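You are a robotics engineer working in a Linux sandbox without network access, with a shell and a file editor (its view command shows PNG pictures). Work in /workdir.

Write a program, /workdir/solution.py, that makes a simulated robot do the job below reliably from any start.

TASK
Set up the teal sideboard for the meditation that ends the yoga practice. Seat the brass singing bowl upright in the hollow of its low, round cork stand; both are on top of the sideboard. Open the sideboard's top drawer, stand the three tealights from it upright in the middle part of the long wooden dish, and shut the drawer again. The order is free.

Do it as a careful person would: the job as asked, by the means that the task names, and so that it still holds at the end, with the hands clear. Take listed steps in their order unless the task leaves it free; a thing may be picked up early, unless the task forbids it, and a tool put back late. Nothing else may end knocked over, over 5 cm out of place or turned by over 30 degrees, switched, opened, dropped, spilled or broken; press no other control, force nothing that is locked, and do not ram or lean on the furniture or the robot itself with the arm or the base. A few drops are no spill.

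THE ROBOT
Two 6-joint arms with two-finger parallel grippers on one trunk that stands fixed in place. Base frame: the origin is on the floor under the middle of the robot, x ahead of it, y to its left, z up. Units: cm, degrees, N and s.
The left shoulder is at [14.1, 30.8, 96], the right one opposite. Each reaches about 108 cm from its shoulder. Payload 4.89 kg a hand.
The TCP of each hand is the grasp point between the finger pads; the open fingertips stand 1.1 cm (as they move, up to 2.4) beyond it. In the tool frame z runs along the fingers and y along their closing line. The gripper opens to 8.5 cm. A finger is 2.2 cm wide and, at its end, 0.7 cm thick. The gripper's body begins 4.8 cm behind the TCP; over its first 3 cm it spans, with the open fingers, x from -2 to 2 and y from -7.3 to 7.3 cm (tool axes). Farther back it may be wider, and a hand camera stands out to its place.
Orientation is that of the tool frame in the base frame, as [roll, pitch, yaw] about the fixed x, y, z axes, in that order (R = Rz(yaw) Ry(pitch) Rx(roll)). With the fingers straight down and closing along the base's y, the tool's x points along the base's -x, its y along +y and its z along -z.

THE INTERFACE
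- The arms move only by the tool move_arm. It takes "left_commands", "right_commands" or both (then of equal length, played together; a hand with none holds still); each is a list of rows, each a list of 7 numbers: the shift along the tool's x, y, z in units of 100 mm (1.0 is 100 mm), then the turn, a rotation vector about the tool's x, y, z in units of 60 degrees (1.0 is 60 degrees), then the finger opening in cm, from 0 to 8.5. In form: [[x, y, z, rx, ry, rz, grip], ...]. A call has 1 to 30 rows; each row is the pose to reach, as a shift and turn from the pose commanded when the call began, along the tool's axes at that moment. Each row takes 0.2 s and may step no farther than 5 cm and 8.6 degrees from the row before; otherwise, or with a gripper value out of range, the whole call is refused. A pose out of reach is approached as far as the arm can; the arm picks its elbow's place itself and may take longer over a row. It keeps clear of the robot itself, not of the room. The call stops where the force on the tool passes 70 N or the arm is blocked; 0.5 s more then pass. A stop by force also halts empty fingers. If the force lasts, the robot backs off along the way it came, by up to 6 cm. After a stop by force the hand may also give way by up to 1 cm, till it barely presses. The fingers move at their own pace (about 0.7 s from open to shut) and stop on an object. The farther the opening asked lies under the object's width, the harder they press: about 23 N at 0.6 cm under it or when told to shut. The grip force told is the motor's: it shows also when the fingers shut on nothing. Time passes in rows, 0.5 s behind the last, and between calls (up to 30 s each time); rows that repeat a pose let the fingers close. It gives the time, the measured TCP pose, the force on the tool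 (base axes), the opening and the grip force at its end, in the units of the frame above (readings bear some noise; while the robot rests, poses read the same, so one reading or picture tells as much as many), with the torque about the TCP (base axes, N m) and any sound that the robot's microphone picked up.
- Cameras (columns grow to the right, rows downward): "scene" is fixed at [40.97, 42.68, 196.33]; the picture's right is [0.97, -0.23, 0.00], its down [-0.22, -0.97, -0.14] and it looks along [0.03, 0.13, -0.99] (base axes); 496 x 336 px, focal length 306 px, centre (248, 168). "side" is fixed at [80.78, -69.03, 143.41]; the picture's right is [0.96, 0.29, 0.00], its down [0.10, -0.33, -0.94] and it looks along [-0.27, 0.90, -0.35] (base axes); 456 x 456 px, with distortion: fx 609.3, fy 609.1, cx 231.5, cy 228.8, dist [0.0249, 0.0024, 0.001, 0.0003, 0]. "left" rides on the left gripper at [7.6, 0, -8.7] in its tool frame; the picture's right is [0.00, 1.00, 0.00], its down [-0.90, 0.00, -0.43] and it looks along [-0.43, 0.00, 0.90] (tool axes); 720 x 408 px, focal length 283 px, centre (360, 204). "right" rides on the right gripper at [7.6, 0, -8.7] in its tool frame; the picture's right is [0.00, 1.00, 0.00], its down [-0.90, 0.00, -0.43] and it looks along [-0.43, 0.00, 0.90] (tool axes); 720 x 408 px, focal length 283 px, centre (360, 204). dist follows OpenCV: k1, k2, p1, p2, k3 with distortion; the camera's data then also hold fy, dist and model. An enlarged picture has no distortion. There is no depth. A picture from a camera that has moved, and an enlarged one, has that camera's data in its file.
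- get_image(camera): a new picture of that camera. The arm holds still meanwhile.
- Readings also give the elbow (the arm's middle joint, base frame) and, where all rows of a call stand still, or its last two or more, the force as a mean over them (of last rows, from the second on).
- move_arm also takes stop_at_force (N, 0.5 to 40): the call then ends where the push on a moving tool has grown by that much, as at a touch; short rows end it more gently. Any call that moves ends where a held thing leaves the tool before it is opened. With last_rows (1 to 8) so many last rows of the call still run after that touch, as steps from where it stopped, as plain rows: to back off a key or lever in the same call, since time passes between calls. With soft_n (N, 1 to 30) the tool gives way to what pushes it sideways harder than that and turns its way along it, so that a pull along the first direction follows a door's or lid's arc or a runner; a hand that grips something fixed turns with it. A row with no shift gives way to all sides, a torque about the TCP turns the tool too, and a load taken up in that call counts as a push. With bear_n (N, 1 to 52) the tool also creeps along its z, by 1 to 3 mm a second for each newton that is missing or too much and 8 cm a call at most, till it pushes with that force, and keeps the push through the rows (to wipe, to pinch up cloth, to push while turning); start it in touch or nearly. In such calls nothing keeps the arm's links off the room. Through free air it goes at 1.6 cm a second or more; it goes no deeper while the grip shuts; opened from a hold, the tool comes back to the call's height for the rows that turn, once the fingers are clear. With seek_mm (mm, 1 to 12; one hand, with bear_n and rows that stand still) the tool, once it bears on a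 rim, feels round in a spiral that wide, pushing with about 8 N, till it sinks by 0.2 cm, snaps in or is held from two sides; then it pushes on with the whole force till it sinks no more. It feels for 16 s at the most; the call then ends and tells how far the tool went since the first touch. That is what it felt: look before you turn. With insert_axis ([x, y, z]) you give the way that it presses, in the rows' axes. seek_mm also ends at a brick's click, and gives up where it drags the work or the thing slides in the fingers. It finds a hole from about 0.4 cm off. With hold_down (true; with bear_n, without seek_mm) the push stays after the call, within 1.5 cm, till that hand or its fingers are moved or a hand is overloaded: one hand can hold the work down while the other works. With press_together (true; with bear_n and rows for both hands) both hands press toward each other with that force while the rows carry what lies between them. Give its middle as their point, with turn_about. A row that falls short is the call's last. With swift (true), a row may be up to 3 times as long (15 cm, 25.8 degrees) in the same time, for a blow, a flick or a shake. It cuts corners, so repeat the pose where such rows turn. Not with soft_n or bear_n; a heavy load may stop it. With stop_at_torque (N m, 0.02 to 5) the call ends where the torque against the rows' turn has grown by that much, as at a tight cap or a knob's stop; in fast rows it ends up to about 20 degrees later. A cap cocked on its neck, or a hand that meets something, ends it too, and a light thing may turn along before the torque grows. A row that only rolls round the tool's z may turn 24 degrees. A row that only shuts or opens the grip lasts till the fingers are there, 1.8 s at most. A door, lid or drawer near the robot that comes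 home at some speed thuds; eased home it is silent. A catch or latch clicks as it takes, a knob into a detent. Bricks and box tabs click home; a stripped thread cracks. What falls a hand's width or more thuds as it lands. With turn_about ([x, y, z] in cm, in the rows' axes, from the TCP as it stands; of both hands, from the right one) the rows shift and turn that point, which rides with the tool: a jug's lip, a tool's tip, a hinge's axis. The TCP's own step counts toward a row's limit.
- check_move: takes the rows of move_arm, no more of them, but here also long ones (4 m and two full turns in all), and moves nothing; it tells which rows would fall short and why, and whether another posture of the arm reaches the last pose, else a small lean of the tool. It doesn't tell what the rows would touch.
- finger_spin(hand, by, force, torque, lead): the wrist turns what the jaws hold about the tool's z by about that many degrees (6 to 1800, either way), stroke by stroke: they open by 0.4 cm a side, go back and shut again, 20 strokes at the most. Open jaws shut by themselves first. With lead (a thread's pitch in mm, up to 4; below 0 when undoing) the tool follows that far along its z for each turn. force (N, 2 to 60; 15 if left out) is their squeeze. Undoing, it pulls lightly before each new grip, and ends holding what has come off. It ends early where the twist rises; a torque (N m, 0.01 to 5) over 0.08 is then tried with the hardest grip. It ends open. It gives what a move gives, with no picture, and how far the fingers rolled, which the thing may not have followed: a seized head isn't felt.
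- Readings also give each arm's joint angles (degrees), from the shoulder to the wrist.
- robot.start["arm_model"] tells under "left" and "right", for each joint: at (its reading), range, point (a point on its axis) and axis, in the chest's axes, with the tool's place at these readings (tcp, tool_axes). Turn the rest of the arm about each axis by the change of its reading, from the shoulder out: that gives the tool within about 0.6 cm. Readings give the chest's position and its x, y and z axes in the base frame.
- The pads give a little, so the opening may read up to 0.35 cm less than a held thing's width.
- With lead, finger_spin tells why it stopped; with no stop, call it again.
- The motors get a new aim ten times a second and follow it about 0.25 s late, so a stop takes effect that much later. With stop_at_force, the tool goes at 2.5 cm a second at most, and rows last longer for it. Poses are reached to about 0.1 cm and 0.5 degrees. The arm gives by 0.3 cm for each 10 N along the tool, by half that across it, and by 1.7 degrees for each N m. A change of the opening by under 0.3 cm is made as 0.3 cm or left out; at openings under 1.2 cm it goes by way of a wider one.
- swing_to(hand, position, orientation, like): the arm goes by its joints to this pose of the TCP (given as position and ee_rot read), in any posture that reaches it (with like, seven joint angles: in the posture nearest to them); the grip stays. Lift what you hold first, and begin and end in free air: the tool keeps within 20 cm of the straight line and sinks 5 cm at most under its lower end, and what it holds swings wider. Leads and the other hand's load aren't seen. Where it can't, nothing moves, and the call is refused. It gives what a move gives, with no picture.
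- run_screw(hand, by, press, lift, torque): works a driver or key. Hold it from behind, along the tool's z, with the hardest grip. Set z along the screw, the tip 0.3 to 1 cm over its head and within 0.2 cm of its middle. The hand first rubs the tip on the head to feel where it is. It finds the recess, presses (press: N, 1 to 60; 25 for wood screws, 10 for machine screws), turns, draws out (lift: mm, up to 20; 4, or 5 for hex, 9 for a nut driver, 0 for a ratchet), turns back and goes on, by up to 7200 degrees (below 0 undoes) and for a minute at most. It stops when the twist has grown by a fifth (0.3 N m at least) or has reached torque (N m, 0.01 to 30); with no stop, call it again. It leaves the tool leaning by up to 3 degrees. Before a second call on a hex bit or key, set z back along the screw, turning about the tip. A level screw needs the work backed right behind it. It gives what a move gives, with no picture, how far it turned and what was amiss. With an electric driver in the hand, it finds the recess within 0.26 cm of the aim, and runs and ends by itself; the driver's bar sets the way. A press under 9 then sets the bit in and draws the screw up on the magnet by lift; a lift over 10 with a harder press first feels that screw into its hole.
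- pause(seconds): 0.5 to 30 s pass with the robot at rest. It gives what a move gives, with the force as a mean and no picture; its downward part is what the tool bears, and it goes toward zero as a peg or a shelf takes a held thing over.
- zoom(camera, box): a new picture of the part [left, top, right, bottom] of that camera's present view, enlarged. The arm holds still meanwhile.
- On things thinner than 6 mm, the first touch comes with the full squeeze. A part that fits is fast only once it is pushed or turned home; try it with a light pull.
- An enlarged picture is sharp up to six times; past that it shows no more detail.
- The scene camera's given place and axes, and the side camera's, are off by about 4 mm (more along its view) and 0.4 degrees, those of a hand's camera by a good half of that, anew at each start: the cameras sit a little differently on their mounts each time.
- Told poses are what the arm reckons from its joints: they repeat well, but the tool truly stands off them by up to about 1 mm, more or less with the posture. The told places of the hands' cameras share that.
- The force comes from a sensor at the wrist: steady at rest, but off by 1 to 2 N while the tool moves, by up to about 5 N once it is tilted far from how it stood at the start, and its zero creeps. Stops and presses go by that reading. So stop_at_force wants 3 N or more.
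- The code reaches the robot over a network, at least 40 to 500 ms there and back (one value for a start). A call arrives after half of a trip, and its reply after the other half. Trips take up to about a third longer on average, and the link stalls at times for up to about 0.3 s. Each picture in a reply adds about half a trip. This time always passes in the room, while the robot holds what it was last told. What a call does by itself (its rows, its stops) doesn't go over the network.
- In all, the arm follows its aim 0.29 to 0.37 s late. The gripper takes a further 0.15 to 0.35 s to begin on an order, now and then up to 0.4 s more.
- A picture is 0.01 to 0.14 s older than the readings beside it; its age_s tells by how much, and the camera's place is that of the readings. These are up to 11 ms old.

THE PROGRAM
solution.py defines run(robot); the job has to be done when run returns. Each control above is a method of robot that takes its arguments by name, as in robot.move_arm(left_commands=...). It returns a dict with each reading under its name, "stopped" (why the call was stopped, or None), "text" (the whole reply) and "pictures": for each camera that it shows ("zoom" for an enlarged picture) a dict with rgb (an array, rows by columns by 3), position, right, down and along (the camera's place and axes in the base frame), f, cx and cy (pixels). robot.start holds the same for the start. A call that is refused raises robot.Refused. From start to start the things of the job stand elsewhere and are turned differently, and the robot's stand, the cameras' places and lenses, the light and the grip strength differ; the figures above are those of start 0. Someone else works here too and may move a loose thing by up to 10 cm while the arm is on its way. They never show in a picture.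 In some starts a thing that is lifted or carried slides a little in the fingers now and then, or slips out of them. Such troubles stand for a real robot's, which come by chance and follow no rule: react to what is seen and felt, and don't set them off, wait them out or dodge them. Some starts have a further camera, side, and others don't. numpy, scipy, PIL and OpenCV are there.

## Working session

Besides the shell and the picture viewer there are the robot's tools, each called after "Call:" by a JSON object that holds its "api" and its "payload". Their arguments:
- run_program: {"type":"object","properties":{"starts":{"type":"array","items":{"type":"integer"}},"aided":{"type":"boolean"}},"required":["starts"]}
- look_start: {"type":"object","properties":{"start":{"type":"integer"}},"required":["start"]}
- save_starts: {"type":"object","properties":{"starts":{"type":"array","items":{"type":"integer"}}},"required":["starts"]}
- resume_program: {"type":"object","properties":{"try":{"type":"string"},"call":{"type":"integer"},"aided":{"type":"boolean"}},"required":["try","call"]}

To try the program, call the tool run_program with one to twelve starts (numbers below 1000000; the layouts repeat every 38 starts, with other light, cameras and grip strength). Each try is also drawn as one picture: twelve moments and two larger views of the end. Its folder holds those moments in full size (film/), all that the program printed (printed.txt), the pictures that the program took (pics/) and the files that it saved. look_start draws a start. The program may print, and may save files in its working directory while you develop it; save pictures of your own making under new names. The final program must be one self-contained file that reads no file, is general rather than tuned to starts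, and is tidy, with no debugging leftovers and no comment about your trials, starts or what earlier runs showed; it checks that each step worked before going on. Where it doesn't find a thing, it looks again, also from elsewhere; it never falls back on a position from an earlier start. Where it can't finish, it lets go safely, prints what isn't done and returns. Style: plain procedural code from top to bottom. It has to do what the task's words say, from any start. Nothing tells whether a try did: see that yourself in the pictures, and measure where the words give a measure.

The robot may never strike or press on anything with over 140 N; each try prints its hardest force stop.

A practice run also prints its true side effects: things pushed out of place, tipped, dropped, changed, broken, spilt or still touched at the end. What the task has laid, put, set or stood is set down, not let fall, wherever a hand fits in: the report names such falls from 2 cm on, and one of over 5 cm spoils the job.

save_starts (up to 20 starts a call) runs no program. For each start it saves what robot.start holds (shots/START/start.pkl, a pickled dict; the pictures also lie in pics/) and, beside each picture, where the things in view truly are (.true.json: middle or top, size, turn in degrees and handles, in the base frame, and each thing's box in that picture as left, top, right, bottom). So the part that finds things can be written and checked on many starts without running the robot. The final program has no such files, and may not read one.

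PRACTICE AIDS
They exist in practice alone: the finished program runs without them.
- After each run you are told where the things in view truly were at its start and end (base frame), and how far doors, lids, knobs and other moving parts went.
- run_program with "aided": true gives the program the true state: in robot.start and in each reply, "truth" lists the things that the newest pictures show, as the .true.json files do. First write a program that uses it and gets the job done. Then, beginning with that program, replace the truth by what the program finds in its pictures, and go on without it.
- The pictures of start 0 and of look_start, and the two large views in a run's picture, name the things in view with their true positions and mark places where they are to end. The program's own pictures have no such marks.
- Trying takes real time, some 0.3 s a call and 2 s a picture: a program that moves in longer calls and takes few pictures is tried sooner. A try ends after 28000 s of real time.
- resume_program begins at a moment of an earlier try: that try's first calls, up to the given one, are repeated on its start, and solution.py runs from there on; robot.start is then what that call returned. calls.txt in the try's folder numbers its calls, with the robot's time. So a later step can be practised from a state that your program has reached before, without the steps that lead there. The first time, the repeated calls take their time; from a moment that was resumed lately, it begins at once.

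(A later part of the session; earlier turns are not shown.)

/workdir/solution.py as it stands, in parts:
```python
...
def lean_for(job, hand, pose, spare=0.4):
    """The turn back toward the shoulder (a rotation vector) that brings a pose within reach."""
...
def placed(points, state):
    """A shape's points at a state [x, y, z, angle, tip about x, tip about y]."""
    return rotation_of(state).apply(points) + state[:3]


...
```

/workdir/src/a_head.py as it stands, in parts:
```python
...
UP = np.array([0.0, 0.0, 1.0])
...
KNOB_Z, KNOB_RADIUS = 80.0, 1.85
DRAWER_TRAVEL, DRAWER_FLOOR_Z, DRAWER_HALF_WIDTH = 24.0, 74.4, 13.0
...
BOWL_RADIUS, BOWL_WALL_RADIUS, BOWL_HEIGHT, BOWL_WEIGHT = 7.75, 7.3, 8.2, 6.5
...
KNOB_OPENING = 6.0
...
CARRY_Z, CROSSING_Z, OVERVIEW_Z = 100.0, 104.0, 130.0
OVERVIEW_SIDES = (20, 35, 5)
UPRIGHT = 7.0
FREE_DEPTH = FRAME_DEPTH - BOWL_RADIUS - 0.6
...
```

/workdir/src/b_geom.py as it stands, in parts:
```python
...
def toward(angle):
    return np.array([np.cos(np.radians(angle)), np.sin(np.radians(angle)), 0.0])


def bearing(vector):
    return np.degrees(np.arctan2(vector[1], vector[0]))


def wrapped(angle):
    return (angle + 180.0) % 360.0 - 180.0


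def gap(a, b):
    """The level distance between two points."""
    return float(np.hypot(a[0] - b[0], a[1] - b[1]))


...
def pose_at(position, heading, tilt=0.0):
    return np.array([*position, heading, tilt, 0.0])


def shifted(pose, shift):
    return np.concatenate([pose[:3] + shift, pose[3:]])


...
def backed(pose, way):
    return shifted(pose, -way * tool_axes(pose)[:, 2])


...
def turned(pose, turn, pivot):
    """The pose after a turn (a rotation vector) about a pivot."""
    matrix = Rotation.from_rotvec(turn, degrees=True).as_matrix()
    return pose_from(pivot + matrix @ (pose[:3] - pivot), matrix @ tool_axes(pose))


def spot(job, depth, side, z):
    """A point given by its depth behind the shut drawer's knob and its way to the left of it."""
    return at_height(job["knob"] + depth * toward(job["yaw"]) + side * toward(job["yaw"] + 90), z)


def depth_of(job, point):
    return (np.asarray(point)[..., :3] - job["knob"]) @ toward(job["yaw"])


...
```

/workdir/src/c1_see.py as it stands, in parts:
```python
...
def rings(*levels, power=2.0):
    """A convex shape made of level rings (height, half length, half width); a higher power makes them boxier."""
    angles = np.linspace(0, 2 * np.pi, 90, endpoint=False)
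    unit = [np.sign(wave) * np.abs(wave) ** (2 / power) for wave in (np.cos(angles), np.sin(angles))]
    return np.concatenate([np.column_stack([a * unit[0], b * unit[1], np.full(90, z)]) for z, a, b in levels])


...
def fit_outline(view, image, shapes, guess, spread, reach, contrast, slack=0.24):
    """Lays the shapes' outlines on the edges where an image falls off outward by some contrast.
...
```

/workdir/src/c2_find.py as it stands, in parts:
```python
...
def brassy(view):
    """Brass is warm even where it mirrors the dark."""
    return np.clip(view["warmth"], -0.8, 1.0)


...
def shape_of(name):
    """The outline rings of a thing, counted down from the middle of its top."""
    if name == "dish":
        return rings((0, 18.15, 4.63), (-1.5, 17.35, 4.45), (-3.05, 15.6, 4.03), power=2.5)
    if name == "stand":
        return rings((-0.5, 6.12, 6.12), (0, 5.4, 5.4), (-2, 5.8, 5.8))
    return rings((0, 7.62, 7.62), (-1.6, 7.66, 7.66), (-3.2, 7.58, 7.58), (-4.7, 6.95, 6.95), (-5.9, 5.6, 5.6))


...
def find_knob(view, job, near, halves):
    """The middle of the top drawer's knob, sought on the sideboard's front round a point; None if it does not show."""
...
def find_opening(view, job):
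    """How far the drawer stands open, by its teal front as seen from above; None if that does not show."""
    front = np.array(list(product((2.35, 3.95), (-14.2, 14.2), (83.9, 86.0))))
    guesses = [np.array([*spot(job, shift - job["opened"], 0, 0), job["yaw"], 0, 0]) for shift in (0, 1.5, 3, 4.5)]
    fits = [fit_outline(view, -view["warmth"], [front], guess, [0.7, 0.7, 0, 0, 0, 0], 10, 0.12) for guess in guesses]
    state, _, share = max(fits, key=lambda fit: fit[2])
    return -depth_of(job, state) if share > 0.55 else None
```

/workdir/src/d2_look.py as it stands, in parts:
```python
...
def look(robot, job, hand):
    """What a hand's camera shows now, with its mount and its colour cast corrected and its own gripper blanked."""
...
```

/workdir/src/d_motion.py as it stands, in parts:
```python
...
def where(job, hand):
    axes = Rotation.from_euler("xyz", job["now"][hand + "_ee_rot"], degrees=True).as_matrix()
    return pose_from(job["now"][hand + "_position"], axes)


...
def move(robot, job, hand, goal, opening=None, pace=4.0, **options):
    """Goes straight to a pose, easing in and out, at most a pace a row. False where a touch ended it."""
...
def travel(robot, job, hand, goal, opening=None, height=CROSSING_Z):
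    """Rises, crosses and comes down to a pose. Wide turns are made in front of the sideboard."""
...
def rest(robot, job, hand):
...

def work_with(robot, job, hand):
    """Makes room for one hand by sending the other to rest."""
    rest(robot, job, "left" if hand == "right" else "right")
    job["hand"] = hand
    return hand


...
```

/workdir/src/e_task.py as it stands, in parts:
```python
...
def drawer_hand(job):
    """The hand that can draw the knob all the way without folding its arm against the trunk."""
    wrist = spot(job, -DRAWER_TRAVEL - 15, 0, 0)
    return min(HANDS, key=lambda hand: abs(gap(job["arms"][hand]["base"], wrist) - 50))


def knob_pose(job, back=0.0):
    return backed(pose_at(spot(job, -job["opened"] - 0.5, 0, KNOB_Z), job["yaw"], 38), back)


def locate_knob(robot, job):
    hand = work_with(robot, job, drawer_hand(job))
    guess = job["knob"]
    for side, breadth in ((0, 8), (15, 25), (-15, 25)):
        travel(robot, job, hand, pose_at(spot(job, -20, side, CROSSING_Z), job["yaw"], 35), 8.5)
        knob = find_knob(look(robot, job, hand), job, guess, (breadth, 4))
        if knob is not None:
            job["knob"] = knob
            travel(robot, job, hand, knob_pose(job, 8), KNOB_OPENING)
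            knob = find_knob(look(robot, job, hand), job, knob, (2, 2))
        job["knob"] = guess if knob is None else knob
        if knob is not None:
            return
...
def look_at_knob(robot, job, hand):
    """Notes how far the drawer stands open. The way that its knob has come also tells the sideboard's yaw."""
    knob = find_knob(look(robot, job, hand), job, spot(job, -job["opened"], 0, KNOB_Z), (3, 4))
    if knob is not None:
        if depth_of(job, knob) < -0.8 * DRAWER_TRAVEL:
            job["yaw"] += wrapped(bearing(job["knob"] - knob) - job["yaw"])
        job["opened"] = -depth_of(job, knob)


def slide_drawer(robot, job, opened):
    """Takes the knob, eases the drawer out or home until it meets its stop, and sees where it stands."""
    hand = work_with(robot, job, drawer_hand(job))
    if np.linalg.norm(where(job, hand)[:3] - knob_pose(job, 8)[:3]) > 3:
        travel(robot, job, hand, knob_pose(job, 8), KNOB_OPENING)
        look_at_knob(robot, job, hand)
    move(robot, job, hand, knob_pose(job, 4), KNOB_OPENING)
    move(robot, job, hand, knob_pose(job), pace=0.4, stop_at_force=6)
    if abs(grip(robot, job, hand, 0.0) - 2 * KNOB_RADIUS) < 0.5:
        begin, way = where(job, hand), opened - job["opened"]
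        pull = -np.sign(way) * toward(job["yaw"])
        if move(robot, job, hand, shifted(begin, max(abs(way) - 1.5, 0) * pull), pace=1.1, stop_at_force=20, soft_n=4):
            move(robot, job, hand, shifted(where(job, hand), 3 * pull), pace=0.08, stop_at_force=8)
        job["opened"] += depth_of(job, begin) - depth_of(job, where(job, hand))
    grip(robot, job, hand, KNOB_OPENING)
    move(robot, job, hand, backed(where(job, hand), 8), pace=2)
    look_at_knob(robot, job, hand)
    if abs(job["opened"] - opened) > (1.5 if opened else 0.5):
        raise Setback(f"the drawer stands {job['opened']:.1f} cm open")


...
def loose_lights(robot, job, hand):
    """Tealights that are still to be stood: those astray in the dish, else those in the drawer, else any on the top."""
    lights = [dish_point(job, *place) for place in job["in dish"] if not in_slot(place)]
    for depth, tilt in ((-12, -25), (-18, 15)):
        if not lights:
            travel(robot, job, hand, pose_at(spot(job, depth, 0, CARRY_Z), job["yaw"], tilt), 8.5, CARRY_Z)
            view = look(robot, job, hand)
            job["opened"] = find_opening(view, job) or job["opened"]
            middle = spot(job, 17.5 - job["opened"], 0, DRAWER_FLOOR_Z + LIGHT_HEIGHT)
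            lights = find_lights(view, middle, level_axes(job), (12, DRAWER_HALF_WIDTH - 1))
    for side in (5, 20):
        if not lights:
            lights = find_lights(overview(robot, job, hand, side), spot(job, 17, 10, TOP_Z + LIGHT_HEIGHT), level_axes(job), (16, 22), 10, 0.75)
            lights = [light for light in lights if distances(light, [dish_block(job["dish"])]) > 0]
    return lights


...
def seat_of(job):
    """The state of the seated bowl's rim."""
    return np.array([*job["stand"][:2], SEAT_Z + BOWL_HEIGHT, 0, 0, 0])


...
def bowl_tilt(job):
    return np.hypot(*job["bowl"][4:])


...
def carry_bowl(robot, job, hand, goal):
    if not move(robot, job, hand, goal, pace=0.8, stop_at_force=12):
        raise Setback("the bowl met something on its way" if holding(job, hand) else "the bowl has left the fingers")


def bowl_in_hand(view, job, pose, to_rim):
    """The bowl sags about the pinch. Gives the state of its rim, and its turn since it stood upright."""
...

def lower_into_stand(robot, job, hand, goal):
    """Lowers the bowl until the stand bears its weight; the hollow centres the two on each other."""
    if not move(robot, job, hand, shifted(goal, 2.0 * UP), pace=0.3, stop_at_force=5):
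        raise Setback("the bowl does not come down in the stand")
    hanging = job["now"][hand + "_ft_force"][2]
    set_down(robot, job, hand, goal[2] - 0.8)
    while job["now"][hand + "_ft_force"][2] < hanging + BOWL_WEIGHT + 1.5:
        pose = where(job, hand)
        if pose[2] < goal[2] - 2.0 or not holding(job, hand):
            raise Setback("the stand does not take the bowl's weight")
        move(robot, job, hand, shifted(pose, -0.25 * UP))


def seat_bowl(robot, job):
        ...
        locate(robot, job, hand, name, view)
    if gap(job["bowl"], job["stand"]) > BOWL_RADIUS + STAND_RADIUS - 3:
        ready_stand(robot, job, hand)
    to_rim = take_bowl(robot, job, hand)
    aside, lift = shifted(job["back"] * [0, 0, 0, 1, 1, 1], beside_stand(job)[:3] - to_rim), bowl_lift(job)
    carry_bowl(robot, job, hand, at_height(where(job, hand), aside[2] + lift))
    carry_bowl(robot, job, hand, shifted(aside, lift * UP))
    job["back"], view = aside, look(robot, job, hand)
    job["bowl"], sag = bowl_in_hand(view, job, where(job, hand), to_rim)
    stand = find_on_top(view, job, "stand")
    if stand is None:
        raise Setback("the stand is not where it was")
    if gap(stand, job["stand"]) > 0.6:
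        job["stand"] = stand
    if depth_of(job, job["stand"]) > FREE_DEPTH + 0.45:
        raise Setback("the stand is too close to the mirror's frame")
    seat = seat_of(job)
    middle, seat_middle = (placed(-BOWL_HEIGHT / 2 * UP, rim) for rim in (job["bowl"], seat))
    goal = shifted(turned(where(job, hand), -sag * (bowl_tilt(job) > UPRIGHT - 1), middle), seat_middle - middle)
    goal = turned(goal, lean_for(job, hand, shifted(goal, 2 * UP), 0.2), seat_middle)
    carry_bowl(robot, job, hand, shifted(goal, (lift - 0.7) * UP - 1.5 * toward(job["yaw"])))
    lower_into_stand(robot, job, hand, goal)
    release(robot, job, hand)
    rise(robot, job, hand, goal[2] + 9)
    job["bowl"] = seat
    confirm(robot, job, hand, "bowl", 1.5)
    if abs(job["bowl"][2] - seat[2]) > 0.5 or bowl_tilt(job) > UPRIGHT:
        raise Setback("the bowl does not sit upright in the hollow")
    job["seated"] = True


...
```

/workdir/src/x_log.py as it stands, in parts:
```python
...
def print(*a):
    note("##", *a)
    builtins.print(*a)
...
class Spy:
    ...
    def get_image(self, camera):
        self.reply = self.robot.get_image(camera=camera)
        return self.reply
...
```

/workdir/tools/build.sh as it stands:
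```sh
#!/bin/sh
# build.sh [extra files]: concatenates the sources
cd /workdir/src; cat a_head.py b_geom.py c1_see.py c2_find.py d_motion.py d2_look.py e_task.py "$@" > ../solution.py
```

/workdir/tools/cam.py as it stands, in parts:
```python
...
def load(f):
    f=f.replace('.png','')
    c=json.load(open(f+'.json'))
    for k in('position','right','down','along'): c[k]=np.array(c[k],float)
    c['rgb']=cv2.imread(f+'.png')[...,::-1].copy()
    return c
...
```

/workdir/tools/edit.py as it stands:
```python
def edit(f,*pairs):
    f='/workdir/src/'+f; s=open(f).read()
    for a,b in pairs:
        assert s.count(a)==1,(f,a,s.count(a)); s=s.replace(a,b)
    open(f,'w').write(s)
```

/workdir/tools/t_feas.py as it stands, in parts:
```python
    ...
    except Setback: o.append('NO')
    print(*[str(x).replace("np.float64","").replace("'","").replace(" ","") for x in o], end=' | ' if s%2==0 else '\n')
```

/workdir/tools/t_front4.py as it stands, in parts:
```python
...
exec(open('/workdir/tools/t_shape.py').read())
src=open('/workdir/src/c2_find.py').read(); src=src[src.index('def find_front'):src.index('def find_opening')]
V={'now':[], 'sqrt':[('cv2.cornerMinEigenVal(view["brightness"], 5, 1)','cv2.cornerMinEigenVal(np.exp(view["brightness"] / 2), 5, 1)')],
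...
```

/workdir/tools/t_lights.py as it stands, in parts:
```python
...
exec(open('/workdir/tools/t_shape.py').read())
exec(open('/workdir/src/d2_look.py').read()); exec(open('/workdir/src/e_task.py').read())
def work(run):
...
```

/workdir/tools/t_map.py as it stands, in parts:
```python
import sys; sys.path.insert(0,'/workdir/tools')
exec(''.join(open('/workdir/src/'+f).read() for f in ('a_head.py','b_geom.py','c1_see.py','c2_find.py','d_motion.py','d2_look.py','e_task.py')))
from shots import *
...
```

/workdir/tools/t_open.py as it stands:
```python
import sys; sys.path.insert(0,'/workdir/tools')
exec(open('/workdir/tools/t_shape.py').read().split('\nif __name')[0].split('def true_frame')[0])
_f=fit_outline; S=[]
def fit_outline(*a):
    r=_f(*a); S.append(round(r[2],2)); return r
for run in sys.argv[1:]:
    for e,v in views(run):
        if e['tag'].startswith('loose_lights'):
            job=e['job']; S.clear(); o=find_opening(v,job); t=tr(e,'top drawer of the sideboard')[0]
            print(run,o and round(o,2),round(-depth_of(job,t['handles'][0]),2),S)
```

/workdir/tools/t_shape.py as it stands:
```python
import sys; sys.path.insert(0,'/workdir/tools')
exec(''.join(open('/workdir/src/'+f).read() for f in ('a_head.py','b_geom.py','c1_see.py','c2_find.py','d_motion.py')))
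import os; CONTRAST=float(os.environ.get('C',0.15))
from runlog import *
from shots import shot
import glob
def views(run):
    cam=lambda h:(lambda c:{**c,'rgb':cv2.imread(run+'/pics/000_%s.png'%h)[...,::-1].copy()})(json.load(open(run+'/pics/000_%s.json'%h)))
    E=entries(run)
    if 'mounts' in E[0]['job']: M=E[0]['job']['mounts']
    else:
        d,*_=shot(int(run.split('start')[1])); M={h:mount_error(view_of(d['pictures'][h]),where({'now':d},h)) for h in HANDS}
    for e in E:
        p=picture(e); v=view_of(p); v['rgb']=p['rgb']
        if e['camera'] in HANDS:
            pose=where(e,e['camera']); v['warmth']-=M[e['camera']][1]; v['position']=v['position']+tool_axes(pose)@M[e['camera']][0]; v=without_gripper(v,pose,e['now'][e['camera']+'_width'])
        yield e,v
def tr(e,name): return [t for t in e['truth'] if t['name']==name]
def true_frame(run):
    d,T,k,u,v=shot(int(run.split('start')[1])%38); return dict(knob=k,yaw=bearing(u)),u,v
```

Call:
{"api": "resume_program", "payload": {"try": "026_start89", "call": 6}}

```text
start 89: the program ran to its end; ended at 20 s after 16 calls; force stops 0; side effects: none; picture: runs/027_start89/film.png
truly, at the start (base frame, cm): singing bowl middle [89.0, 20.7, 94.7], turned 165.0 degrees; bowl ring top [89.8, 1.1, 91.3], turned -10.0 degrees; top drawer of the sideboard middle [73.1, -20.0, 78.3], slid to 0.0 (shut 0.0, open 24.0); long dish top [69.7, -6.4, 91.4], turned -86.0 degrees; round white shell middle [72.0, -44.8, 99.9], turned -165.0 degrees; candle glass middle [76.2, -34.2, 98.0], turned -90.0 degrees; pale blue candle middle [76.2, -34.2, 96.6], turned -90.0 degrees; small wooden plinth middle [72.5, -44.2, 93.6], turned -100.0 degrees; lace runner middle [64.8, -22.3, 90.5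], its own corners [[60.4, 31.9, 90.6], [59.9, -76.0, 90.6], [68.4, -76.5, 90.6], [68.8, 31.5, 90.6]], 100% lying open; sailboat picture in the dark frame middle [88.5, -52.0, 107.8], turned -97.0 degrees; white conch shell middle [72.7, -65.3, 96.8], turned -145.0 degrees; long wooden dish middle [69.7, -6.4, 93.1], turned -86.0 degrees
truly, at the end (base frame, cm): singing bowl middle [89.0, 20.7, 94.7], turned 165.0 degrees; bowl ring top [89.8, 1.1, 91.3], turned -10.0 degrees; top drawer of the sideboard middle [73.1, -20.0, 78.3], slid to 0.0 (shut 0.0, open 24.0); long dish top [69.7, -6.4, 91.4], turned -86.0 degrees; lace runner middle [64.8, -22.3, 90.5], its own corners [[60.4, 31.9, 90.6], [59.9, -76.0, 90.6], [68.4, -76.5, 90.6], [68.8, 31.5, 90.6]], 100% lying open; long wooden dish middle [69.7, -6.4, 93.1], turned -86.0 degrees; white conch shell middle [72.7, -65.3, 96.8], turned -145.0 degrees; candle glass middle [76.2, -34.2, 98.0], turned -90.0 degrees; pale blue candle middle [76.2, -34.2, 96.6], turned -90.0 degrees; round white shell middle [72.0, -44.8, 99.9], turned -165.0 degrees; small wooden plinth middle [72.5, -44.2, 93.6], turned -100.0 degrees; sailboat picture in the dark frame middle [88.5, -52.0, 107.8], turned -97.0 degrees
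truly, parts that move: top drawer of the sideboard slides from 0 (shut) to 240 (open) mm: 0 at the start, 0 to 0 on the way, 0 at the end
[ 38.92 -20.37 104.03  -0.3   35.3   -0.2 ] ['stopped', 'text', 't', 'left_position', 'left_ee_rot', 'left_ft_force', 'left_moment', 'left_width', 'left_finger_force', 'left_joint angles', 'left_elbow', 'right_position', 'right_ee_rot', 'right_ft_force', 'right_moment', 'right_width', 'right_finger_force', 'right_joint angles', 'right_elbow', 'chest position', 'chest axes', 'taken', 'pictures', 'arm_model']
59.2 -20 0 [ 29.3 -20.   86.3   0.   38.    0. ] left hand would fall short: row 4, 5, 6, 7 (row 4: the arm would meet the other arm; short by 0.4 cm and 0.0 degrees; another posture of the arm reaches the last pose)
59.2 -20 10 [ 29.3 -18.9  86.2   7.7  37.3 -12.6] every row is in reach
59.2 -20 20 [ 29.3 -17.8  85.9  15.   35.3 -24.8] every row is in reach
59.2 -20 30 [ 29.3 -16.8  85.5  21.3  32.2 -36.2] every row is in reach
59.2 -15 0 [ 29.3 -15.   86.3   0.   38.    0. ] every row is in reach
59.2 -15 10 [ 29.3 -13.9  86.2   7.7  37.3 -12.6] every row is in reach
59.2 -15 20 [ 29.3 -12.8  85.9  15.   35.3 -24.8] every row is in reach
59.2 -15 30 [ 29.3 -11.8  85.5  21.3  32.2 -36.2] every row is in reach
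64.2 -20 0 [ 34.3 -20.   86.3   0.   38.    0. ] every row is in reach
64.2 -20 10 [ 34.3 -18.9  86.2   7.7  37.3 -12.6] every row is in reach
64.2 -20 20 [ 34.3 -17.8  85.9  15.   35.3 -24.8] every row is in reach
64.2 -20 30 [ 34.3 -16.8  85.5  21.3  32.2 -36.2] every row is in reach
56 -23 0 [ 26.1 -23.   86.3   0.   38.    0. ] left hand would fall short: row 4, 5, 6, 7 (row 4: the arm would meet the other arm; short by 10.2 cm and 0.0 degrees; no clear posture reaches the last pose from here; it does with the tool turned by [-12.0, 0.0, -9.0] degrees about the base axes)
56 -23 10 [ 26.1 -21.9  86.2   7.7  37.3 -12.6] left hand would fall short: row 6, 7 (row 6: the arm would meet the other arm; short by 3.1 cm and 0.0 degrees; another posture of the arm reaches the last pose)
56 -23 20 [ 26.1 -20.8  85.9  15.   35.3 -24.8] left hand would fall short: row 7 (row 7: the arm would meet the other arm; short by 16.8 cm and 0.0 degrees; another posture of the arm reaches the last pose)
56 -23 30 [ 26.1 -19.8  85.5  21.3  32.2 -36.2] every row is in reach
{'stopped': None, 'text': 'every row is in reach', 'every row is in reach': ''}
```

```bash
cd /workdir; python3 - <<'E'
import sys; sys.path.insert(0,'tools')
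from edit import edit
edit('e_task.py',('''def knob_pose(job, back=0.0):
    return backed(pose_at(spot(job, -job["opened"] - 0.5, 0, KNOB_Z), job["yaw"], 38), back)
''','''def knob_pose(job, back=0.0):
    """The grasp of the knob, swung about the knob's axis as far as keeps the wrist off the other arm's shoulder."""
    hand, inward, drawn = drawer_hand(job), toward(job["yaw"]), spot(job, -DRAWER_TRAVEL - 0.5, 0, KNOB_Z)
    for swing in range(0, 35, 5):
        pose = turned(pose_at(drawn, job["yaw"], 38), (swing if hand == "right" else -swing) * inward, drawn)
        if gap(backed(pose, 8 + job["arms"][hand]["tool"]), job["arms"][other_hand(hand)]["base"]) > 27.5:
            break
    return backed(shifted(pose, (DRAWER_TRAVEL - job["opened"]) * inward), back)


def look_into_drawer(robot, job, hand, depth, tilt):
    travel(robot, job, hand, pose_at(spot(job, depth, 0, CARRY_Z), job["yaw"], tilt), 8.5, CARRY_Z)
    view = look(robot, job, hand)
    job["opened"] = find_opening(view, job) or job["opened"]
    return view
'''),
('''    """Notes how far the drawer stands open. The way that its knob has come also tells the sideboard's yaw."""
    knob = find_knob(look(robot, job, hand), job, spot(job, -job["opened"], 0, KNOB_Z), (3, 4))
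    if knob is not None:
        if depth_of(job, knob) < -0.8 * DRAWER_TRAVEL:
            job["yaw"] += wrapped(bearing(job["knob"] - knob) - job["yaw"])
        job["opened"] = -depth_of(job, knob)
''','''    """Notes how far the drawer stands open, by its knob or else from above. The knob's way also tells the sideboard's yaw."""
    knob = find_knob(look(robot, job, hand), job, spot(job, -job["opened"], 0, KNOB_Z), (3, 4))
    if knob is None:
        look_into_drawer(robot, job, hand, -12, -25)
        travel(robot, job, hand, knob_pose(job, 8), KNOB_OPENING)
        return
    if depth_of(job, knob) < -0.8 * DRAWER_TRAVEL:
        job["yaw"] += wrapped(bearing(job["knob"] - knob) - job["yaw"])
    job["opened"] = -depth_of(job, knob)
'''),
('''        if move(robot, job, hand, shifted(begin, max(abs(way) - 1.5, 0) * pull), pace=1.1, stop_at_force=20, soft_n=4):
            move(robot, job, hand, shifted(where(job, hand), 3 * pull), pace=0.08, stop_at_force=8)
        job["opened"] += depth_of(job, begin) - depth_of(job, where(job, hand))
''','''        try:
            if move(robot, job, hand, shifted(begin, max(abs(way) - 1.5, 0) * pull), pace=1.1, stop_at_force=20, soft_n=4):
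                move(robot, job, hand, shifted(where(job, hand), 3 * pull), pace=0.08, stop_at_force=8)
        finally:
            job["opened"] += depth_of(job, begin) - depth_of(job, where(job, hand))
'''),
('''            travel(robot, job, hand, pose_at(spot(job, depth, 0, CARRY_Z), job["yaw"], tilt), 8.5, CARRY_Z)
            view = look(robot, job, hand)
            job["opened"] = find_opening(view, job) or job["opened"]
''','''            view = look_into_drawer(robot, job, hand, depth, tilt)
'''))
edit('d_motion.py',('''def work_with(robot, job, hand):
    """Makes room for one hand by sending the other to rest."""
    rest(robot, job, "left" if hand == "right" else "right")''','''def other_hand(hand):
    return "left" if hand == "right" else "right"


def work_with(robot, job, hand):
    """Makes room for one hand by sending the other to rest."""
    rest(robot, job, other_hand(hand))'''))
edit('c2_find.py',('''[np.array([*spot(job, shift - job["opened"], 0, 0), job["yaw"], 0, 0]) for shift in (0, 1.5, 3, 4.5)]''','''[np.array([*spot(job, -opened, 0, 0), job["yaw"], 0, 0]) for opened in np.arange(DRAWER_TRAVEL, 3, -1.5)]'''),
('''    state, _, share = max(fits, key=lambda fit: fit[2])
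    return -depth_of(job, state) if share > 0.55 else None''','''    state, shown, share = max(fits, key=lambda fit: fit[1] * fit[2])
    return -depth_of(job, state) if shown * share > 0.55 else None'''))
E
python3 tools/t_open.py runs/026* runs/025_start31 runs/024_start0 | awk '{print $1,$2,$3,$4,$5,$6,$7,$8,$9,$10,$11,$12,$13,$14,$15,$16,$17}' | sed 's/np.float64//g' | cut -c1-170 | awk 'NR%3==0'; python3 tools/summ.py runs/024* runs/025* runs/026_start{76,87,90,91,92,93,95,96,97,98} | cut -c1-90
```

```text
runs/026_start76 23.65 23.63 [(0.94), (0.37), (0.19), (0.16), 0.0, 0.0, 0.0, 0.0, 0.0, 0.0, 0.0, 0.0, 0.0, 0.0]
runs/026_start87 24.11 24.05 [(0.98), (0.48), (0.21), (0.18), 0.0, 0.0, 0.0, 0.0, 0.0, 0.0, 0.0, 0.0, 0.0, 0.0]
runs/026_start87 24.11 23.95 [(0.98), (0.38), (0.28), (0.18), 0.0, 0.0, 0.0, 0.0, 0.0, 0.0, 0.0, 0.0, 0.0, 0.0]
runs/026_start88 24.25 24.3 [(0.96), (0.46), 0.0, (0.14), 0.0, 0.0, 0.0, 0.0, 0.0, 0.0, 0.0, 0.0, 0.0, 0.0]
runs/026_start90 23.8 23.91 [(0.94), (0.29), (0.14), (0.13), 0.0, 0.0, 0.0, 0.0, 0.0, 0.0, 0.0, 0.0, 0.0, 0.0]
runs/026_start91 23.95 23.82 [(0.99), (0.33), (0.16), (0.16), 0.0, 0.0, 0.0, 0.0, 0.0, 0.0, 0.0, 0.0, 0.0, 0.0]
runs/026_start92 24.0 23.93 [(0.95), (0.31), 0.0, 0.0, (0.11), 0.0, 0.0, 0.0, 0.0, 0.0, 0.0, 0.0, 0.0, 0.0]
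runs/026_start92 23.95 23.93 [(0.94), (0.24), 0.0, 0.0, 0.0, 0.0, 0.0, 0.0, 0.0, 0.0, 0.0, 0.0, 0.0, 0.0]
runs/026_start93 23.8 23.77 [(0.92), (0.45), 0.0, (0.25), 0.0, 0.0, 0.0, 0.0, 0.0, 0.0, 0.0, 0.0, 0.0, 0.0]
runs/026_start95 23.88 23.94 [(0.91), (0.34), 0.0, (0.14), 0.0, 0.0, 0.0, 0.0, 0.0, 0.0, 0.0, 0.0, 0.0, 0.0]
runs/026_start96 23.79 23.85 [(0.94), (0.33), 0.0, (0.26), 0.0, 0.0, 0.0, 0.0, 0.0, 0.0, 0.0, 0.0, 0.0, 0.0]
runs/026_start96 23.75 23.75 [(0.86), (0.26), 0.0, (0.21), 0.0, 0.0, 0.0, 0.0, 0.0, 0.0, 0.0, 0.0, 0.0, 0.0]
runs/026_start97 23.71 23.73 [(0.95), (0.36), 0.0, (0.21), 0.0, 0.0, 0.0, 0.0, 0.0, 0.0, 0.0, 0.0, 0.0, 0.0]
runs/026_start97 23.7 23.73 [(0.95), (0.45), (0.13), (0.16), 0.0, 0.0, 0.0, 0.0, 0.0, 0.0, 0.0, 0.0, 0.0, 0.0]
runs/026_start98 23.91 23.84 [(0.94), (0.29), (0.19), (0.16), 0.0, 0.0, 0.0, 0.0, 0.0, 0.0, 0.0, 0.0, 0.0, 0.0]
runs/025_start31 23.84 23.95 [(0.94), (0.47), (0.29), (0.28), 0.0, 0.0, 0.0, 0.0, 0.0, 0.0, 0.0, 0.0, 0.0, 0.0]
runs/025_start31 23.58 23.74 [(0.96), (0.4), (0.17), (0.24), 0.0, 0.0, 0.0, 0.0, 0.0, 0.0, 0.0, 0.0, 0.0, 0.0]
runs/024_start0 23.82 23.9 [(0.94), (0.39), (0.15), (0.15), 0.0, 0.0, 0.0, 0.0, 0.0, 0.0, 0.0, 0.0, 0.0, 0.0]
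024_start0 bowl [-19.5   8.4] 94.7 0 seen [] lights [(5.8, -0.0, 0), (-6.1, -0.1, 0), (-0.
024_start1 bowl [0. 0.] 95.6 1 seen [[99.8, -0.0, 2.8]] lights [(6.2, -0.1, 0), (-5.9, -0.
024_start2 bowl [-0.1  0.1] 95.7 4 seen [[99.5, 1.2, 0.7]] lights [(-5.9, -0.1, 0), (6.0, 
024_start3 bowl [-0.1  0. ] 95.7 2 seen [[99.6, 0.5, 2.2]] lights [(-6.2, 0.0, 0), (-0.4, 
025_start10 bowl [0. 0.] 95.7 1 seen [[99.8, -1.9, 1.4]] lights [(6.0, -0.1, 0), (-6.0, 0.
025_start18 bowl [0. 0.] 95.6 1 seen [[99.8, -0.1, 1.7]] lights [(5.8, -0.2, 0), (-6.0, -0
025_start31 bowl [ 0.  -0.1] 95.7 2 seen [[99.7, -3.0, 0.4]] lights [(-6.2, 0.1, 0), (5.7,
025_start4 bowl [0. 0.] 95.6 1 seen [[99.7, 0.1, -0.2]] lights [(-0.2, 0.0, 0), (5.9, -0.2
025_start5 bowl [0. 0.] 95.6 0 seen [[99.8, -1.2, 2.7]] lights [(-0.0, -0.2, 0), (5.9, -0.
025_start6 bowl [0. 0.] 95.7 3 seen [[100.0, 0.6, 1.9]] lights [(5.9, -0.1, 0), (-6.0, -0.
025_start8 bowl [0. 0.] 95.6 0 seen [[99.7, -0.9, 1.7]] lights [(-6.0, -0.1, 0), (5.9, -0.
025_start9 bowl [0. 0.] 95.6 1 seen [[99.9, -2.5, 4.7]] lights [(-6.0, -0.2, 0), (5.9, -0.
026_start76 bowl [0. 0.] 95.6 1 seen [[99.8, -2.9, -0.7]] lights [(5.9, -0.0, 0), (-5.9, -
026_start87 bowl [0. 0.] 95.6 1 seen [[99.8, -1.6, 2.7]] lights [(5.8, -0.3, 0), (-6.1, 0.
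026_start90 bowl [0. 0.] 95.6 1 seen [[99.7, -1.5, 2.5]] lights [(-6.0, -0.1, 0), (6.0, -0
026_start91 bowl [0. 0.] 95.7 2 seen [[99.7, -2.3, 0.7]] lights [(6.0, -0.1, 0), (-0.0, -0
026_start92 bowl [0.  0.1] 95.7 2 seen [[100.0, -0.2, 2.2]] lights [(-0.1, 0.0, 0), (5.9, 
026_start93 bowl [0.1 0. ] 95.9 7 seen [[99.7, 0.2, -6.4]] lights [(6.1, 0.1, 0), (-5.8, 0
026_start95 bowl [0. 0.] 95.6 1 seen [[99.8, -1.8, 2.4]] lights [(-0.3, 0.0, 0), (5.9, -0.
026_start96 bowl [0.1 0. ] 95.7 2 seen [[100.0, -2.2, 1.5]] lights [(-6.2, 0.0, 0), (-0.4,
026_start97 bowl [0.  0.1] 95.6 1 seen [[99.7, 0.9, 0.8]] lights [(-6.1, 0.1, 0), (5.9, 0.
026_start98 bowl [0. 0.] 95.7 2 seen [[99.8, -1.6, 1.6]] lights [(6.0, -0.1, 0), (-6.0, -0
```

```bash
cd /workdir; sed -i 's/np.arange(DRAWER_TRAVEL, 3, -1.5)/np.arange(DRAWER_TRAVEL, 3, -1.0)/' src/c2_find.py; cat > tools/t_seat.py <<'E'
import sys,re,pickle
for run in sys.argv[1:]:
    T=open(run+'/trace.txt').read()
    if 'confirm/seat_bowl' not in T: continue
    b=T.rindex('look confirm/seat_bowl'); a=T.rindex('look take_bowl/seat_bowl',0,b)
    out=[]
    for l in T[a:b].split('\n'):
        m=re.search(r'\[(.*?)\] uv.*F \[(.*?)\] w ([\d.]+) (\{.*?\})(.*)',l)
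        if m and float(m.group(3))<2: out.append('%.2f'%float(m.group(3))+('@%.1f'%float(m.group(1).split(',')[2]) if '3.5' in m.group(4) or (m.group(4)=='{}' and any('@' in o for o in out)) else ''))
        if 'look seat' in l: out.append('|')
    L=pickle.load(open(run+'/log.pkl','rb')); tl=[[t['tilt'] for t in e['truth'] if t['name']=='singing bowl'] for e in L if e['tag'] in('seat_bowl/attempt','confirm/seat_bowl')]
    print(run[-7:],tl,' '.join(out))
E
python3 tools/t_seat.py runs/024* runs/025* runs/026*; cat src/x_only_bowl.py src/x_p2.py
```

```text
_start1 [[3], [1]] 0.72 0.68 0.68 | 0.68 0.68 0.68@98.3 0.68@98.2 0.68@98.2
_start2 [[1], [4]] 0.84 0.84 0.84 | 0.84 0.84 0.84@98.4 0.84@98.4 0.84@98.2
_start3 [[1], [2]] 0.84 0.84 0.84 | 0.84 0.84 0.84@98.5 0.84@98.4 0.84@98.3
start10 [[2], [1]] 0.81 0.81 0.81 0.75 0.75 | 0.75 0.75 0.75@98.6 0.75@98.5 0.75@98.5
start18 [[1], [1]] 0.79 0.79 0.79 | 0.79 0.79 0.79@98.5 0.79@98.5 0.79@98.4
start31 [[4], [2]] 0.76 0.76 0.76 | 0.76 0.76 0.76@98.7 0.76@98.6 0.76@98.5
_start4 [[2], [1]] 0.82 0.82 0.79 0.79 0.79 | 0.63 0.63 0.63@98.6 0.63@98.6 0.63@98.5
_start5 [[1], [0]] 0.84 0.84 0.84 0.84 0.84 | 0.84 0.84 0.84@98.5 0.84@98.4 0.84@98.3
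_start6 [[2], [3]] 0.80 0.80 0.80 0.80 0.80 | 0.80 0.80 0.80@98.3 0.80@98.2 0.80@98.2
_start8 [[1], [0]] 0.83 0.83 0.83 | 0.83 0.83 0.83@98.3 0.83@98.3 0.83@98.2
_start9 [[2], [1]] 0.77 0.77 0.70 0.70 0.70 | 0.70 0.70 0.70@98.6 0.70@98.5 0.70@98.5
start76 [[3], [1]] 0.76 0.72 0.72 | 0.72 0.72 0.72@98.6 0.72@98.5 0.72@98.5
start87 [[5], [1]] 0.79 0.88 0.88 | 0.88 0.88 0.88@98.9 0.88@98.8 0.85@98.7 0.79@98.5 0.79@98.4
start89 [[1], [1]] 0.83 0.83 0.81 0.81 0.65 | 0.65 0.65 0.65@98.6 0.65@98.6 0.65@98.4
start90 [[2], [1]] 0.82 0.74 0.74 | 0.74 0.74 0.74@98.6 0.74@98.5 0.74@98.5
start91 [[3], [2]] 0.76 0.73 0.73 | 0.73 0.73 0.73@98.7 0.73@98.6 0.73@98.5
start92 [[1], [2]] 0.80 0.80 0.80 0.80 0.80 | 0.80 0.80 0.80@98.2 0.80@98.2 0.80@98.1
start93 [[3], [7]] 0.73 0.68 0.68 | 0.57 0.57 0.57@99.3 0.51@99.2 0.51@99.0 0.51@98.8 0.51@98.5 0.51@98.5
start95 [[2], [1]] 0.82 0.82 0.82 | 0.82 0.82 0.82@98.6 0.82@98.5 0.82@98.4
start96 [[0], [2]] 0.82 0.82 0.82 0.82 0.82 | 0.75 0.75 0.75@98.6 0.75@98.5 0.75@98.4 0.75@98.3
start97 [[0], [1]] 0.79 0.79 0.79 | 0.84 0.84 0.79@98.2 0.79@98.1 0.79@98.0
start98 [[3], [2]] 0.79 0.76 0.76 | 0.76 0.76 0.65@98.6 0.65@98.5 0.65@98.5

def run(robot):
    job = {"now": robot.start, "arms": {hand: arm_measures(robot.start, hand) for hand in HANDS},
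           "opening": dict.fromkeys(HANDS, 8.5), "hand": "left", "held": None, "opened": 0.0, "slots": [SLOTS[0], SLOTS[2], SLOTS[1]]}
    survey(robot, job)
    attempt(robot, job, draw_stand_forward, 1)
    look(robot, job, "left", "end")

def show(robot, job, tag):
    T = {t["name"]: t for t in robot.get_image(camera="left")["truth"]}
    b, s = T.get("singing bowl", {}), T.get("bowl ring", {})
    print(tag, np.round(where(job, "left"), 2).tolist(), job["now"]["left_ft_force"], job["now"]["left_moment"], "bowl", b.get("centre"), b.get("tilt"), b.get("foot_top_z"), "stand", s.get("top"))
def run(robot):
    job = {"now": robot.start, "arms": {hand: arm_measures(robot.start, hand) for hand in HANDS} if "arm_model" in robot.start else None, "opening": {"left": 0.0, "right": 8.5}}
    def step(shift, opening=0.0, **o):
        p = where(job, "left"); send(robot, job, "left", [row_to(p, shifted(p, np.array(shift) * k / 3), opening) for k in (1, 2, 3, 3, 3)], **o)
    show(robot, job, "start")
    step([0.65, 0.0, 0]); show(robot, job, "centred"); step([0,0,-0.9])
    for k in range(9):
        step([0, 0, -0.31]); show(robot, job, k)
        if job["now"]["left_ft_force"][2] > 1: break
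    step([0, 0, 0], 3.5); show(robot, job, "open")
    step([0, 0, 4], 3.5); show(robot, job, "up")
```

```bash
cd /workdir; grep -n " 39[0-9]\.\| 40[0-5]\." runs/026_start93/calls.txt | cut -d: -f2; cat > src/x_p2.py <<'E'
def run(robot):
    r = robot.get_image(camera="left")
    print([(t["name"], t.get("centre"), t.get("top"), t.get("tilt"), t.get("yaw")) for t in r["truth"] if "bowl" in t["name"]], robot.start["left_position"], robot.start["left_ee_rot"], robot.start["left_moment"])
E
tools/build.sh x_p2.py; python3 - <<'E'
import pickle
for e in pickle.load(open('/workdir/runs/026_start93/log.pkl','rb')):
    if e['tag'] in('take_bowl/seat_bowl','seat_bowl/attempt','confirm/seat_bowl'): print([(t["name"], t.get("centre"), t.get("top"), t.get("tilt"), t.get("yaw")) for t in e["truth"] if "bowl" in t["name"]],e['now']['left_position'],e['now']['left_moment'])
E
```

```text
147 391.0 s move_arm
148 391.2 s get_image
149 398.8 s move_arm
150 401.1 s move_arm
151 404.4 s move_arm
[('singing bowl', [87.7, 30.8, 94.7], None, 0, -90.0), ('bowl ring', None, [97.0, 15.4, 91.3], None, -88.0), ('cork bowl stand', [97.0, 15.4, 91.5], None, 0, -88.0)] [83.35, 24.98, 97.28] [0.01, -0.06, 0.05]
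[('singing bowl', [93.4, 31.4, 97.7], None, 3, -86.0), ('bowl ring', None, [97.0, 15.4, 91.3], None, -88.0), ('cork bowl stand', [97.0, 15.4, 91.5], None, 0, -88.0)] [89.61, 25.35, 100.73] [-0.35, 0.17, 0.05]
[('singing bowl', [97.5, 15.3, 95.9], None, 7, -87.0), ('bowl ring', None, [97.4, 15.3, 91.3], None, -86.0), ('cork bowl stand', [97.4, 15.3, 91.5], None, 0, -86.0)] [93.24, 9.41, 107.66] [-0.05, -0.08, 0.0]
```

Call:
{"api": "resume_program", "payload": {"try": "026_start93", "call": 149, "aided": true}}

```text
start 93: the program ran to its end; ended at 399 s after 1 calls; force stops 0; side effects: singing bowl is still touched; picture: runs/028_start93/film.png
truly, at the start (base frame, cm): singing bowl middle [87.7, 30.8, 94.7], turned -90.0 degrees; bowl ring top [99.4, 15.4, 91.3], turned -88.0 degrees; top drawer of the sideboard middle [83.1, -10.0, 78.3], slid to 0.0 (shut 0.0, open 24.0); long dish top [83.2, 0.5, 91.3], turned -90.0 degrees; round white shell middle [82.0, -34.8, 99.9], turned -165.0 degrees; lace runner middle [74.8, -12.3, 90.5], its own corners [[70.4, 41.9, 90.6], [69.9, -66.0, 90.6], [78.4, -66.5, 90.6], [78.8, 41.5, 90.6]], 100% lying open; small wooden plinth middle [82.5, -34.2, 93.6], turned -100.0 degrees; candle glass middle [86.2, -24.2, 98.0], turned -90.0 degrees; pale blue candle middle [86.2, -24.2, 96.6], turned -90.0 degrees
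truly, at the end (base frame, cm): singing bowl middle [96.0, 15.2, 98.1], turned -87.0 degrees; bowl ring top [97.0, 15.4, 91.3], turned -88.0 degrees; top drawer of the sideboard middle [83.1, -10.0, 78.3], slid to -0.0 (shut 0.0, open 24.0); tealight middle [83.3, -5.6, 92.1], turned 150.0 degrees; long dish top [83.2, 0.5, 91.3], turned -90.0 degrees; tealight middle [83.2, 6.3, 92.1], turned 29.0 degrees; tealight middle [83.2, 0.4, 92.1], turned 179.0 degrees; cork bowl stand middle [97.0, 15.4, 91.5], turned -88.0 degrees; long wooden dish middle [83.2, 0.5, 93.0], turned -90.0 degrees; lace runner middle [74.8, -12.3, 90.5], its own corners [[70.4, 41.9, 90.6], [69.9, -66.0, 90.6], [78.4, -66.5, 90.6], [78.8, 41.5, 90.6]], 100% lying open; candle glass middle [86.2, -24.2, 98.0], turned -90.0 degrees; pale blue candle middle [86.2, -24.2, 96.6], turned -90.0 degrees; teapot lid middle [94.0, 24.6, 64.9], turned -90.0 degrees; ink flower tile middle [86.6, 49.5, 98.7], turned -122.0 degrees; tall glass jar middle [97.5, 51.0, 107.7], turned -90.0 degrees; second drawer of the sideboard middle [83.1, -10.0, 64.6], slid to 0.0 (shut 0.0, open 24.0)
truly, parts that move: top drawer of the sideboard slides from 0 (shut) to 240 (open) mm: 0 at the start, 0 to 240 on the way, -0 at the end; second drawer of the sideboard slides from 0 (shut) to 240 (open) mm: 0 at the start, 0 to 0 on the way, 0 at the end; middle drawer of the sideboard slides from 0 (shut) to 240 (open) mm: 0 at the start, 0 to 0 on the way, 0 at the end; left glass door of the sideboard turns from 0 (shut) to 105 (open) degrees: 0 at the start, 0 to 0 on the way, 0 at the end; right glass door of the sideboard turns from 0 (shut) to 105 (open) degrees: 0 at the start, 0 to 0 on the way, 0 at the end
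[('singing bowl', [96.0, 15.2, 98.1], None, 3, -87.0), ('bowl ring', None, [97.0, 15.4, 91.3], None, -88.0), ('cork bowl stand', [97.0, 15.4, 91.5], None, 0, -88.0)] [91.7, 9.35, 101.28] [-179.9, -30.1, -35.0] [-0.36, 0.23, 0.03]
```

```bash
cd /workdir; cat > tools/t_bowl.py <<'E'
import sys; sys.path.insert(0,'/workdir/tools')
exec(open('/workdir/tools/t_shape.py').read())
D=[]
for run in sys.argv[1:]:
    for e,v in views(run):
        if e['tag'] in('confirm/seat_bowl','confirm/take_bowl','take_bowl/seat_bowl'):
            t=tr(e,'singing bowl')
            if t and t[0]['tilt']<=1 and gap(e['job']['bowl'],t[0]['centre'])<1.5:
                D.append((e['tag'],{k:v[k] for k in v if k not in('rgb','warmth','brightness')},brassy(v),np.array([*t[0]['centre'][:2],t[0]['centre'][2]+4.05,0,0,0])))
Z=(0,-1.6,-3.2,-4.7,-5.9)
def one(a):
    i,R=a; tag,v,im,g=D[i]
    s,shown,share=fit_outline(v,im,[rings(*[(z,r,r) for z,r in zip(Z,R)])],g,[1,1,.5,0,3,3],8,0.12)
    return s-g
from multiprocessing import Pool
P=Pool(2)
for R in ((7.62,7.66,7.58,6.95,5.6),(7.55,7.66,7.58,6.95,5.6),(7.69,7.66,7.58,6.95,5.6),(7.62,7.75,7.58,6.95,5.6),(7.62,7.6,7.58,6.95,5.6),(7.62,7.66,7.48,6.95,5.6),(7.62,7.66,7.68,6.95,5.6),(7.55,7.75,7.68,6.95,5.6),(7.62,7.66,7.48,6.8,5.6)):
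    E=np.array(P.map(one,[(i,R) for i in range(len(D))]))
    print(R)
    for tag in('confirm/seat_bowl','confirm/take_bowl','take_bowl/seat_bowl'):
        A=E[[d[0]==tag for d in D]][:,[0,1,2,4,5]]; print('   ',tag,len(A),A.mean(0).round(2),A.std(0).round(2),'max tilt',np.hypot(A[:,3],A[:,4]).max().round(1))
E
python3 tools/t_bowl.py runs/024* runs/025* runs/026_start{76,87,89,90,91,92,93,95,96,97,98}
```

```text
(7.62, 7.66, 7.58, 6.95, 5.6)
    confirm/seat_bowl 13 [ 0.01  0.04  0.09 -1.04  1.67] [0.07 0.15 0.07 1.03 1.2 ] max tilt 4.9
    confirm/take_bowl 65 [-0.01 -0.   -0.1   0.74  0.09] [0.07 0.07 0.15 0.93 0.99] max tilt 3.8
    take_bowl/seat_bowl 22 [ 0.01  0.02 -0.42  0.91 -2.23] [0.06 0.08 0.1  1.04 0.87] max tilt 4.2
(7.55, 7.66, 7.58, 6.95, 5.6)
    confirm/seat_bowl 13 [ 0.04  0.03  0.24 -1.29  2.22] [0.08 0.15 0.06 1.06 1.26] max tilt 5.4
    confirm/take_bowl 65 [ 0.01 -0.01  0.06  0.22  0.46] [0.07 0.08 0.13 0.61 0.97] max tilt 3.9
    take_bowl/seat_bowl 22 [ 0.   -0.01 -0.18  0.71 -1.03] [0.06 0.08 0.07 0.63 0.63] max tilt 2.1
(7.69, 7.66, 7.58, 6.95, 5.6)
    confirm/seat_bowl 13 [ 0.01  0.07 -0.21  0.04  0.73] [0.06 0.14 0.13 1.21 1.34] max tilt 5.6
    confirm/take_bowl 65 [-0.01  0.01 -0.3   1.41 -0.38] [0.09 0.09 0.15 0.68 0.74] max tilt 3.3
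    take_bowl/seat_bowl 22 [ 0.02  0.08 -0.49  1.16 -2.14] [0.08 0.08 0.14 0.83 1.1 ] max tilt 4.0
(7.62, 7.75, 7.58, 6.95, 5.6)
    confirm/seat_bowl 13 [ 0.07  0.12  0.09 -1.59  2.55] [0.09 0.15 0.07 1.24 1.31] max tilt 6.1
    confirm/take_bowl 65 [ 0.    0.06 -0.08  0.02  0.56] [0.1  0.07 0.14 0.71 1.05] max tilt 4.3
    take_bowl/seat_bowl 22 [ 0.04  0.06 -0.22  0.87 -0.56] [0.06 0.08 0.06 0.49 0.57] max tilt 1.7
(7.62, 7.6, 7.58, 6.95, 5.6)
    confirm/seat_bowl 13 [ 0.    0.   -0.02  0.    0.9 ] [0.07 0.13 0.14 1.01 1.41] max tilt 4.3
    confirm/take_bowl 65 [ 0.   -0.03 -0.16  1.42 -0.11] [0.06 0.08 0.15 0.82 0.87] max tilt 3.4
    take_bowl/seat_bowl 22 [ 0.01  0.01 -0.43  1.17 -2.31] [0.06 0.08 0.1  0.75 0.92] max tilt 4.0
(7.62, 7.66, 7.48, 6.95, 5.6)
    confirm/seat_bowl 13 [ 0.01  0.04  0.09 -1.05  1.69] [0.07 0.15 0.08 1.05 1.24] max tilt 5.2
    confirm/take_bowl 65 [-0.01 -0.01 -0.09  0.7   0.06] [0.07 0.07 0.15 0.93 0.99] max tilt 3.8
    take_bowl/seat_bowl 22 [ 0.01  0.02 -0.42  0.91 -2.23] [0.06 0.08 0.1  1.04 0.87] max tilt 4.2
(7.62, 7.66, 7.68, 6.95, 5.6)
    confirm/seat_bowl 13 [ 0.04  0.05  0.05 -0.78  1.82] [0.07 0.14 0.07 0.56 1.  ] max tilt 3.4
    confirm/take_bowl 65 [-0.01  0.04 -0.11  0.38  0.48] [0.08 0.08 0.14 0.98 1.1 ] max tilt 4.5
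    take_bowl/seat_bowl 22 [ 0.01  0.02 -0.41  0.71 -2.21] [0.06 0.08 0.11 1.18 0.91] max tilt 4.2
(7.55, 7.75, 7.68, 6.95, 5.6)
    confirm/seat_bowl 13 [ 0.13  0.12  0.23 -1.89  3.33] [0.09 0.16 0.06 1.41 1.48] max tilt 7.1
    confirm/take_bowl 65 [ 0.04  0.07  0.03 -0.32  0.92] [0.12 0.09 0.15 1.01 1.23] max tilt 5.0
    take_bowl/seat_bowl 22 [0.11 0.04 0.04 1.33 1.42] [0.06 0.09 0.07 0.74 0.63] max tilt 3.1
(7.62, 7.66, 7.48, 6.8, 5.6)
    confirm/seat_bowl 13 [ 0.01  0.04  0.09 -1.05  1.69] [0.07 0.15 0.08 1.05 1.24] max tilt 5.2
    confirm/take_bowl 65 [-0.01 -0.01 -0.09  0.7   0.06] [0.07 0.07 0.15 0.93 0.99] max tilt 3.8
    take_bowl/seat_bowl 22 [ 0.01  0.02 -0.42  0.91 -2.23] [0.06 0.08 0.1  1.04 0.87] max tilt 4.2
```

```bash
cd /workdir; python3 - <<'E'
import sys; sys.path.insert(0,'tools')
from edit import edit
edit('c2_find.py',("(-3.2, 7.58, 7.58)","(-3.2, 7.66, 7.66)"))
edit('a_head.py',("UPRIGHT = 7.0","UPRIGHT = 6.0"))
edit('e_task.py',('''def lower_into_stand(robot, job, hand, goal):''','''def seating_pose(view, job, hand, to_rim):
    """The pose that has the bowl upright in the hollow, judged by how it hangs in the fingers now."""
    job["bowl"], sag = bowl_in_hand(view, job, where(job, hand), to_rim)
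    middle, seat_middle = (placed(-BOWL_HEIGHT / 2 * UP, rim) for rim in (job["bowl"], seat_of(job)))
    goal = shifted(turned(where(job, hand), -sag * (bowl_tilt(job) > UPRIGHT - 1), middle), seat_middle - middle)
    return turned(goal, lean_for(job, hand, shifted(goal, 2 * UP), 0.2), seat_middle)


def lower_into_stand(robot, job, hand, goal):'''),
('''    job["bowl"], sag = bowl_in_hand(view, job, where(job, hand), to_rim)
    stand = find_on_top''','''    seating_pose(view, job, hand, to_rim)
    stand = find_on_top'''),
('''    seat = seat_of(job)
    middle, seat_middle = (placed(-BOWL_HEIGHT / 2 * UP, rim) for rim in (job["bowl"], seat))
    goal = shifted(turned(where(job, hand), -sag * (bowl_tilt(job) > UPRIGHT - 1), middle), seat_middle - middle)
    goal = turned(goal, lean_for(job, hand, shifted(goal, 2 * UP), 0.2), seat_middle)
    carry_bowl(robot, job, hand, shifted(goal, (lift - 0.7) * UP - 1.5 * toward(job["yaw"])))
    lower_into_stand(robot, job, hand, goal)
''','''    carry_bowl(robot, job, hand, shifted(seating_pose(view, job, hand, to_rim), (lift - 0.7) * UP - 1.5 * toward(job["yaw"])))
    seat, goal = seat_of(job), seating_pose(look(robot, job, hand), job, hand, to_rim)
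    lower_into_stand(robot, job, hand, goal)
'''),
('''    seating_pose(view, job, hand, to_rim)
    stand = find_on_top''','''    job["bowl"], _ = bowl_in_hand(view, job, where(job, hand), to_rim)
    stand = find_on_top'''))
E
tools/build.sh x_log.py; python3 -c "import ast;ast.parse(open('/workdir/solution.py').read())"
```

```text
(no output)
```

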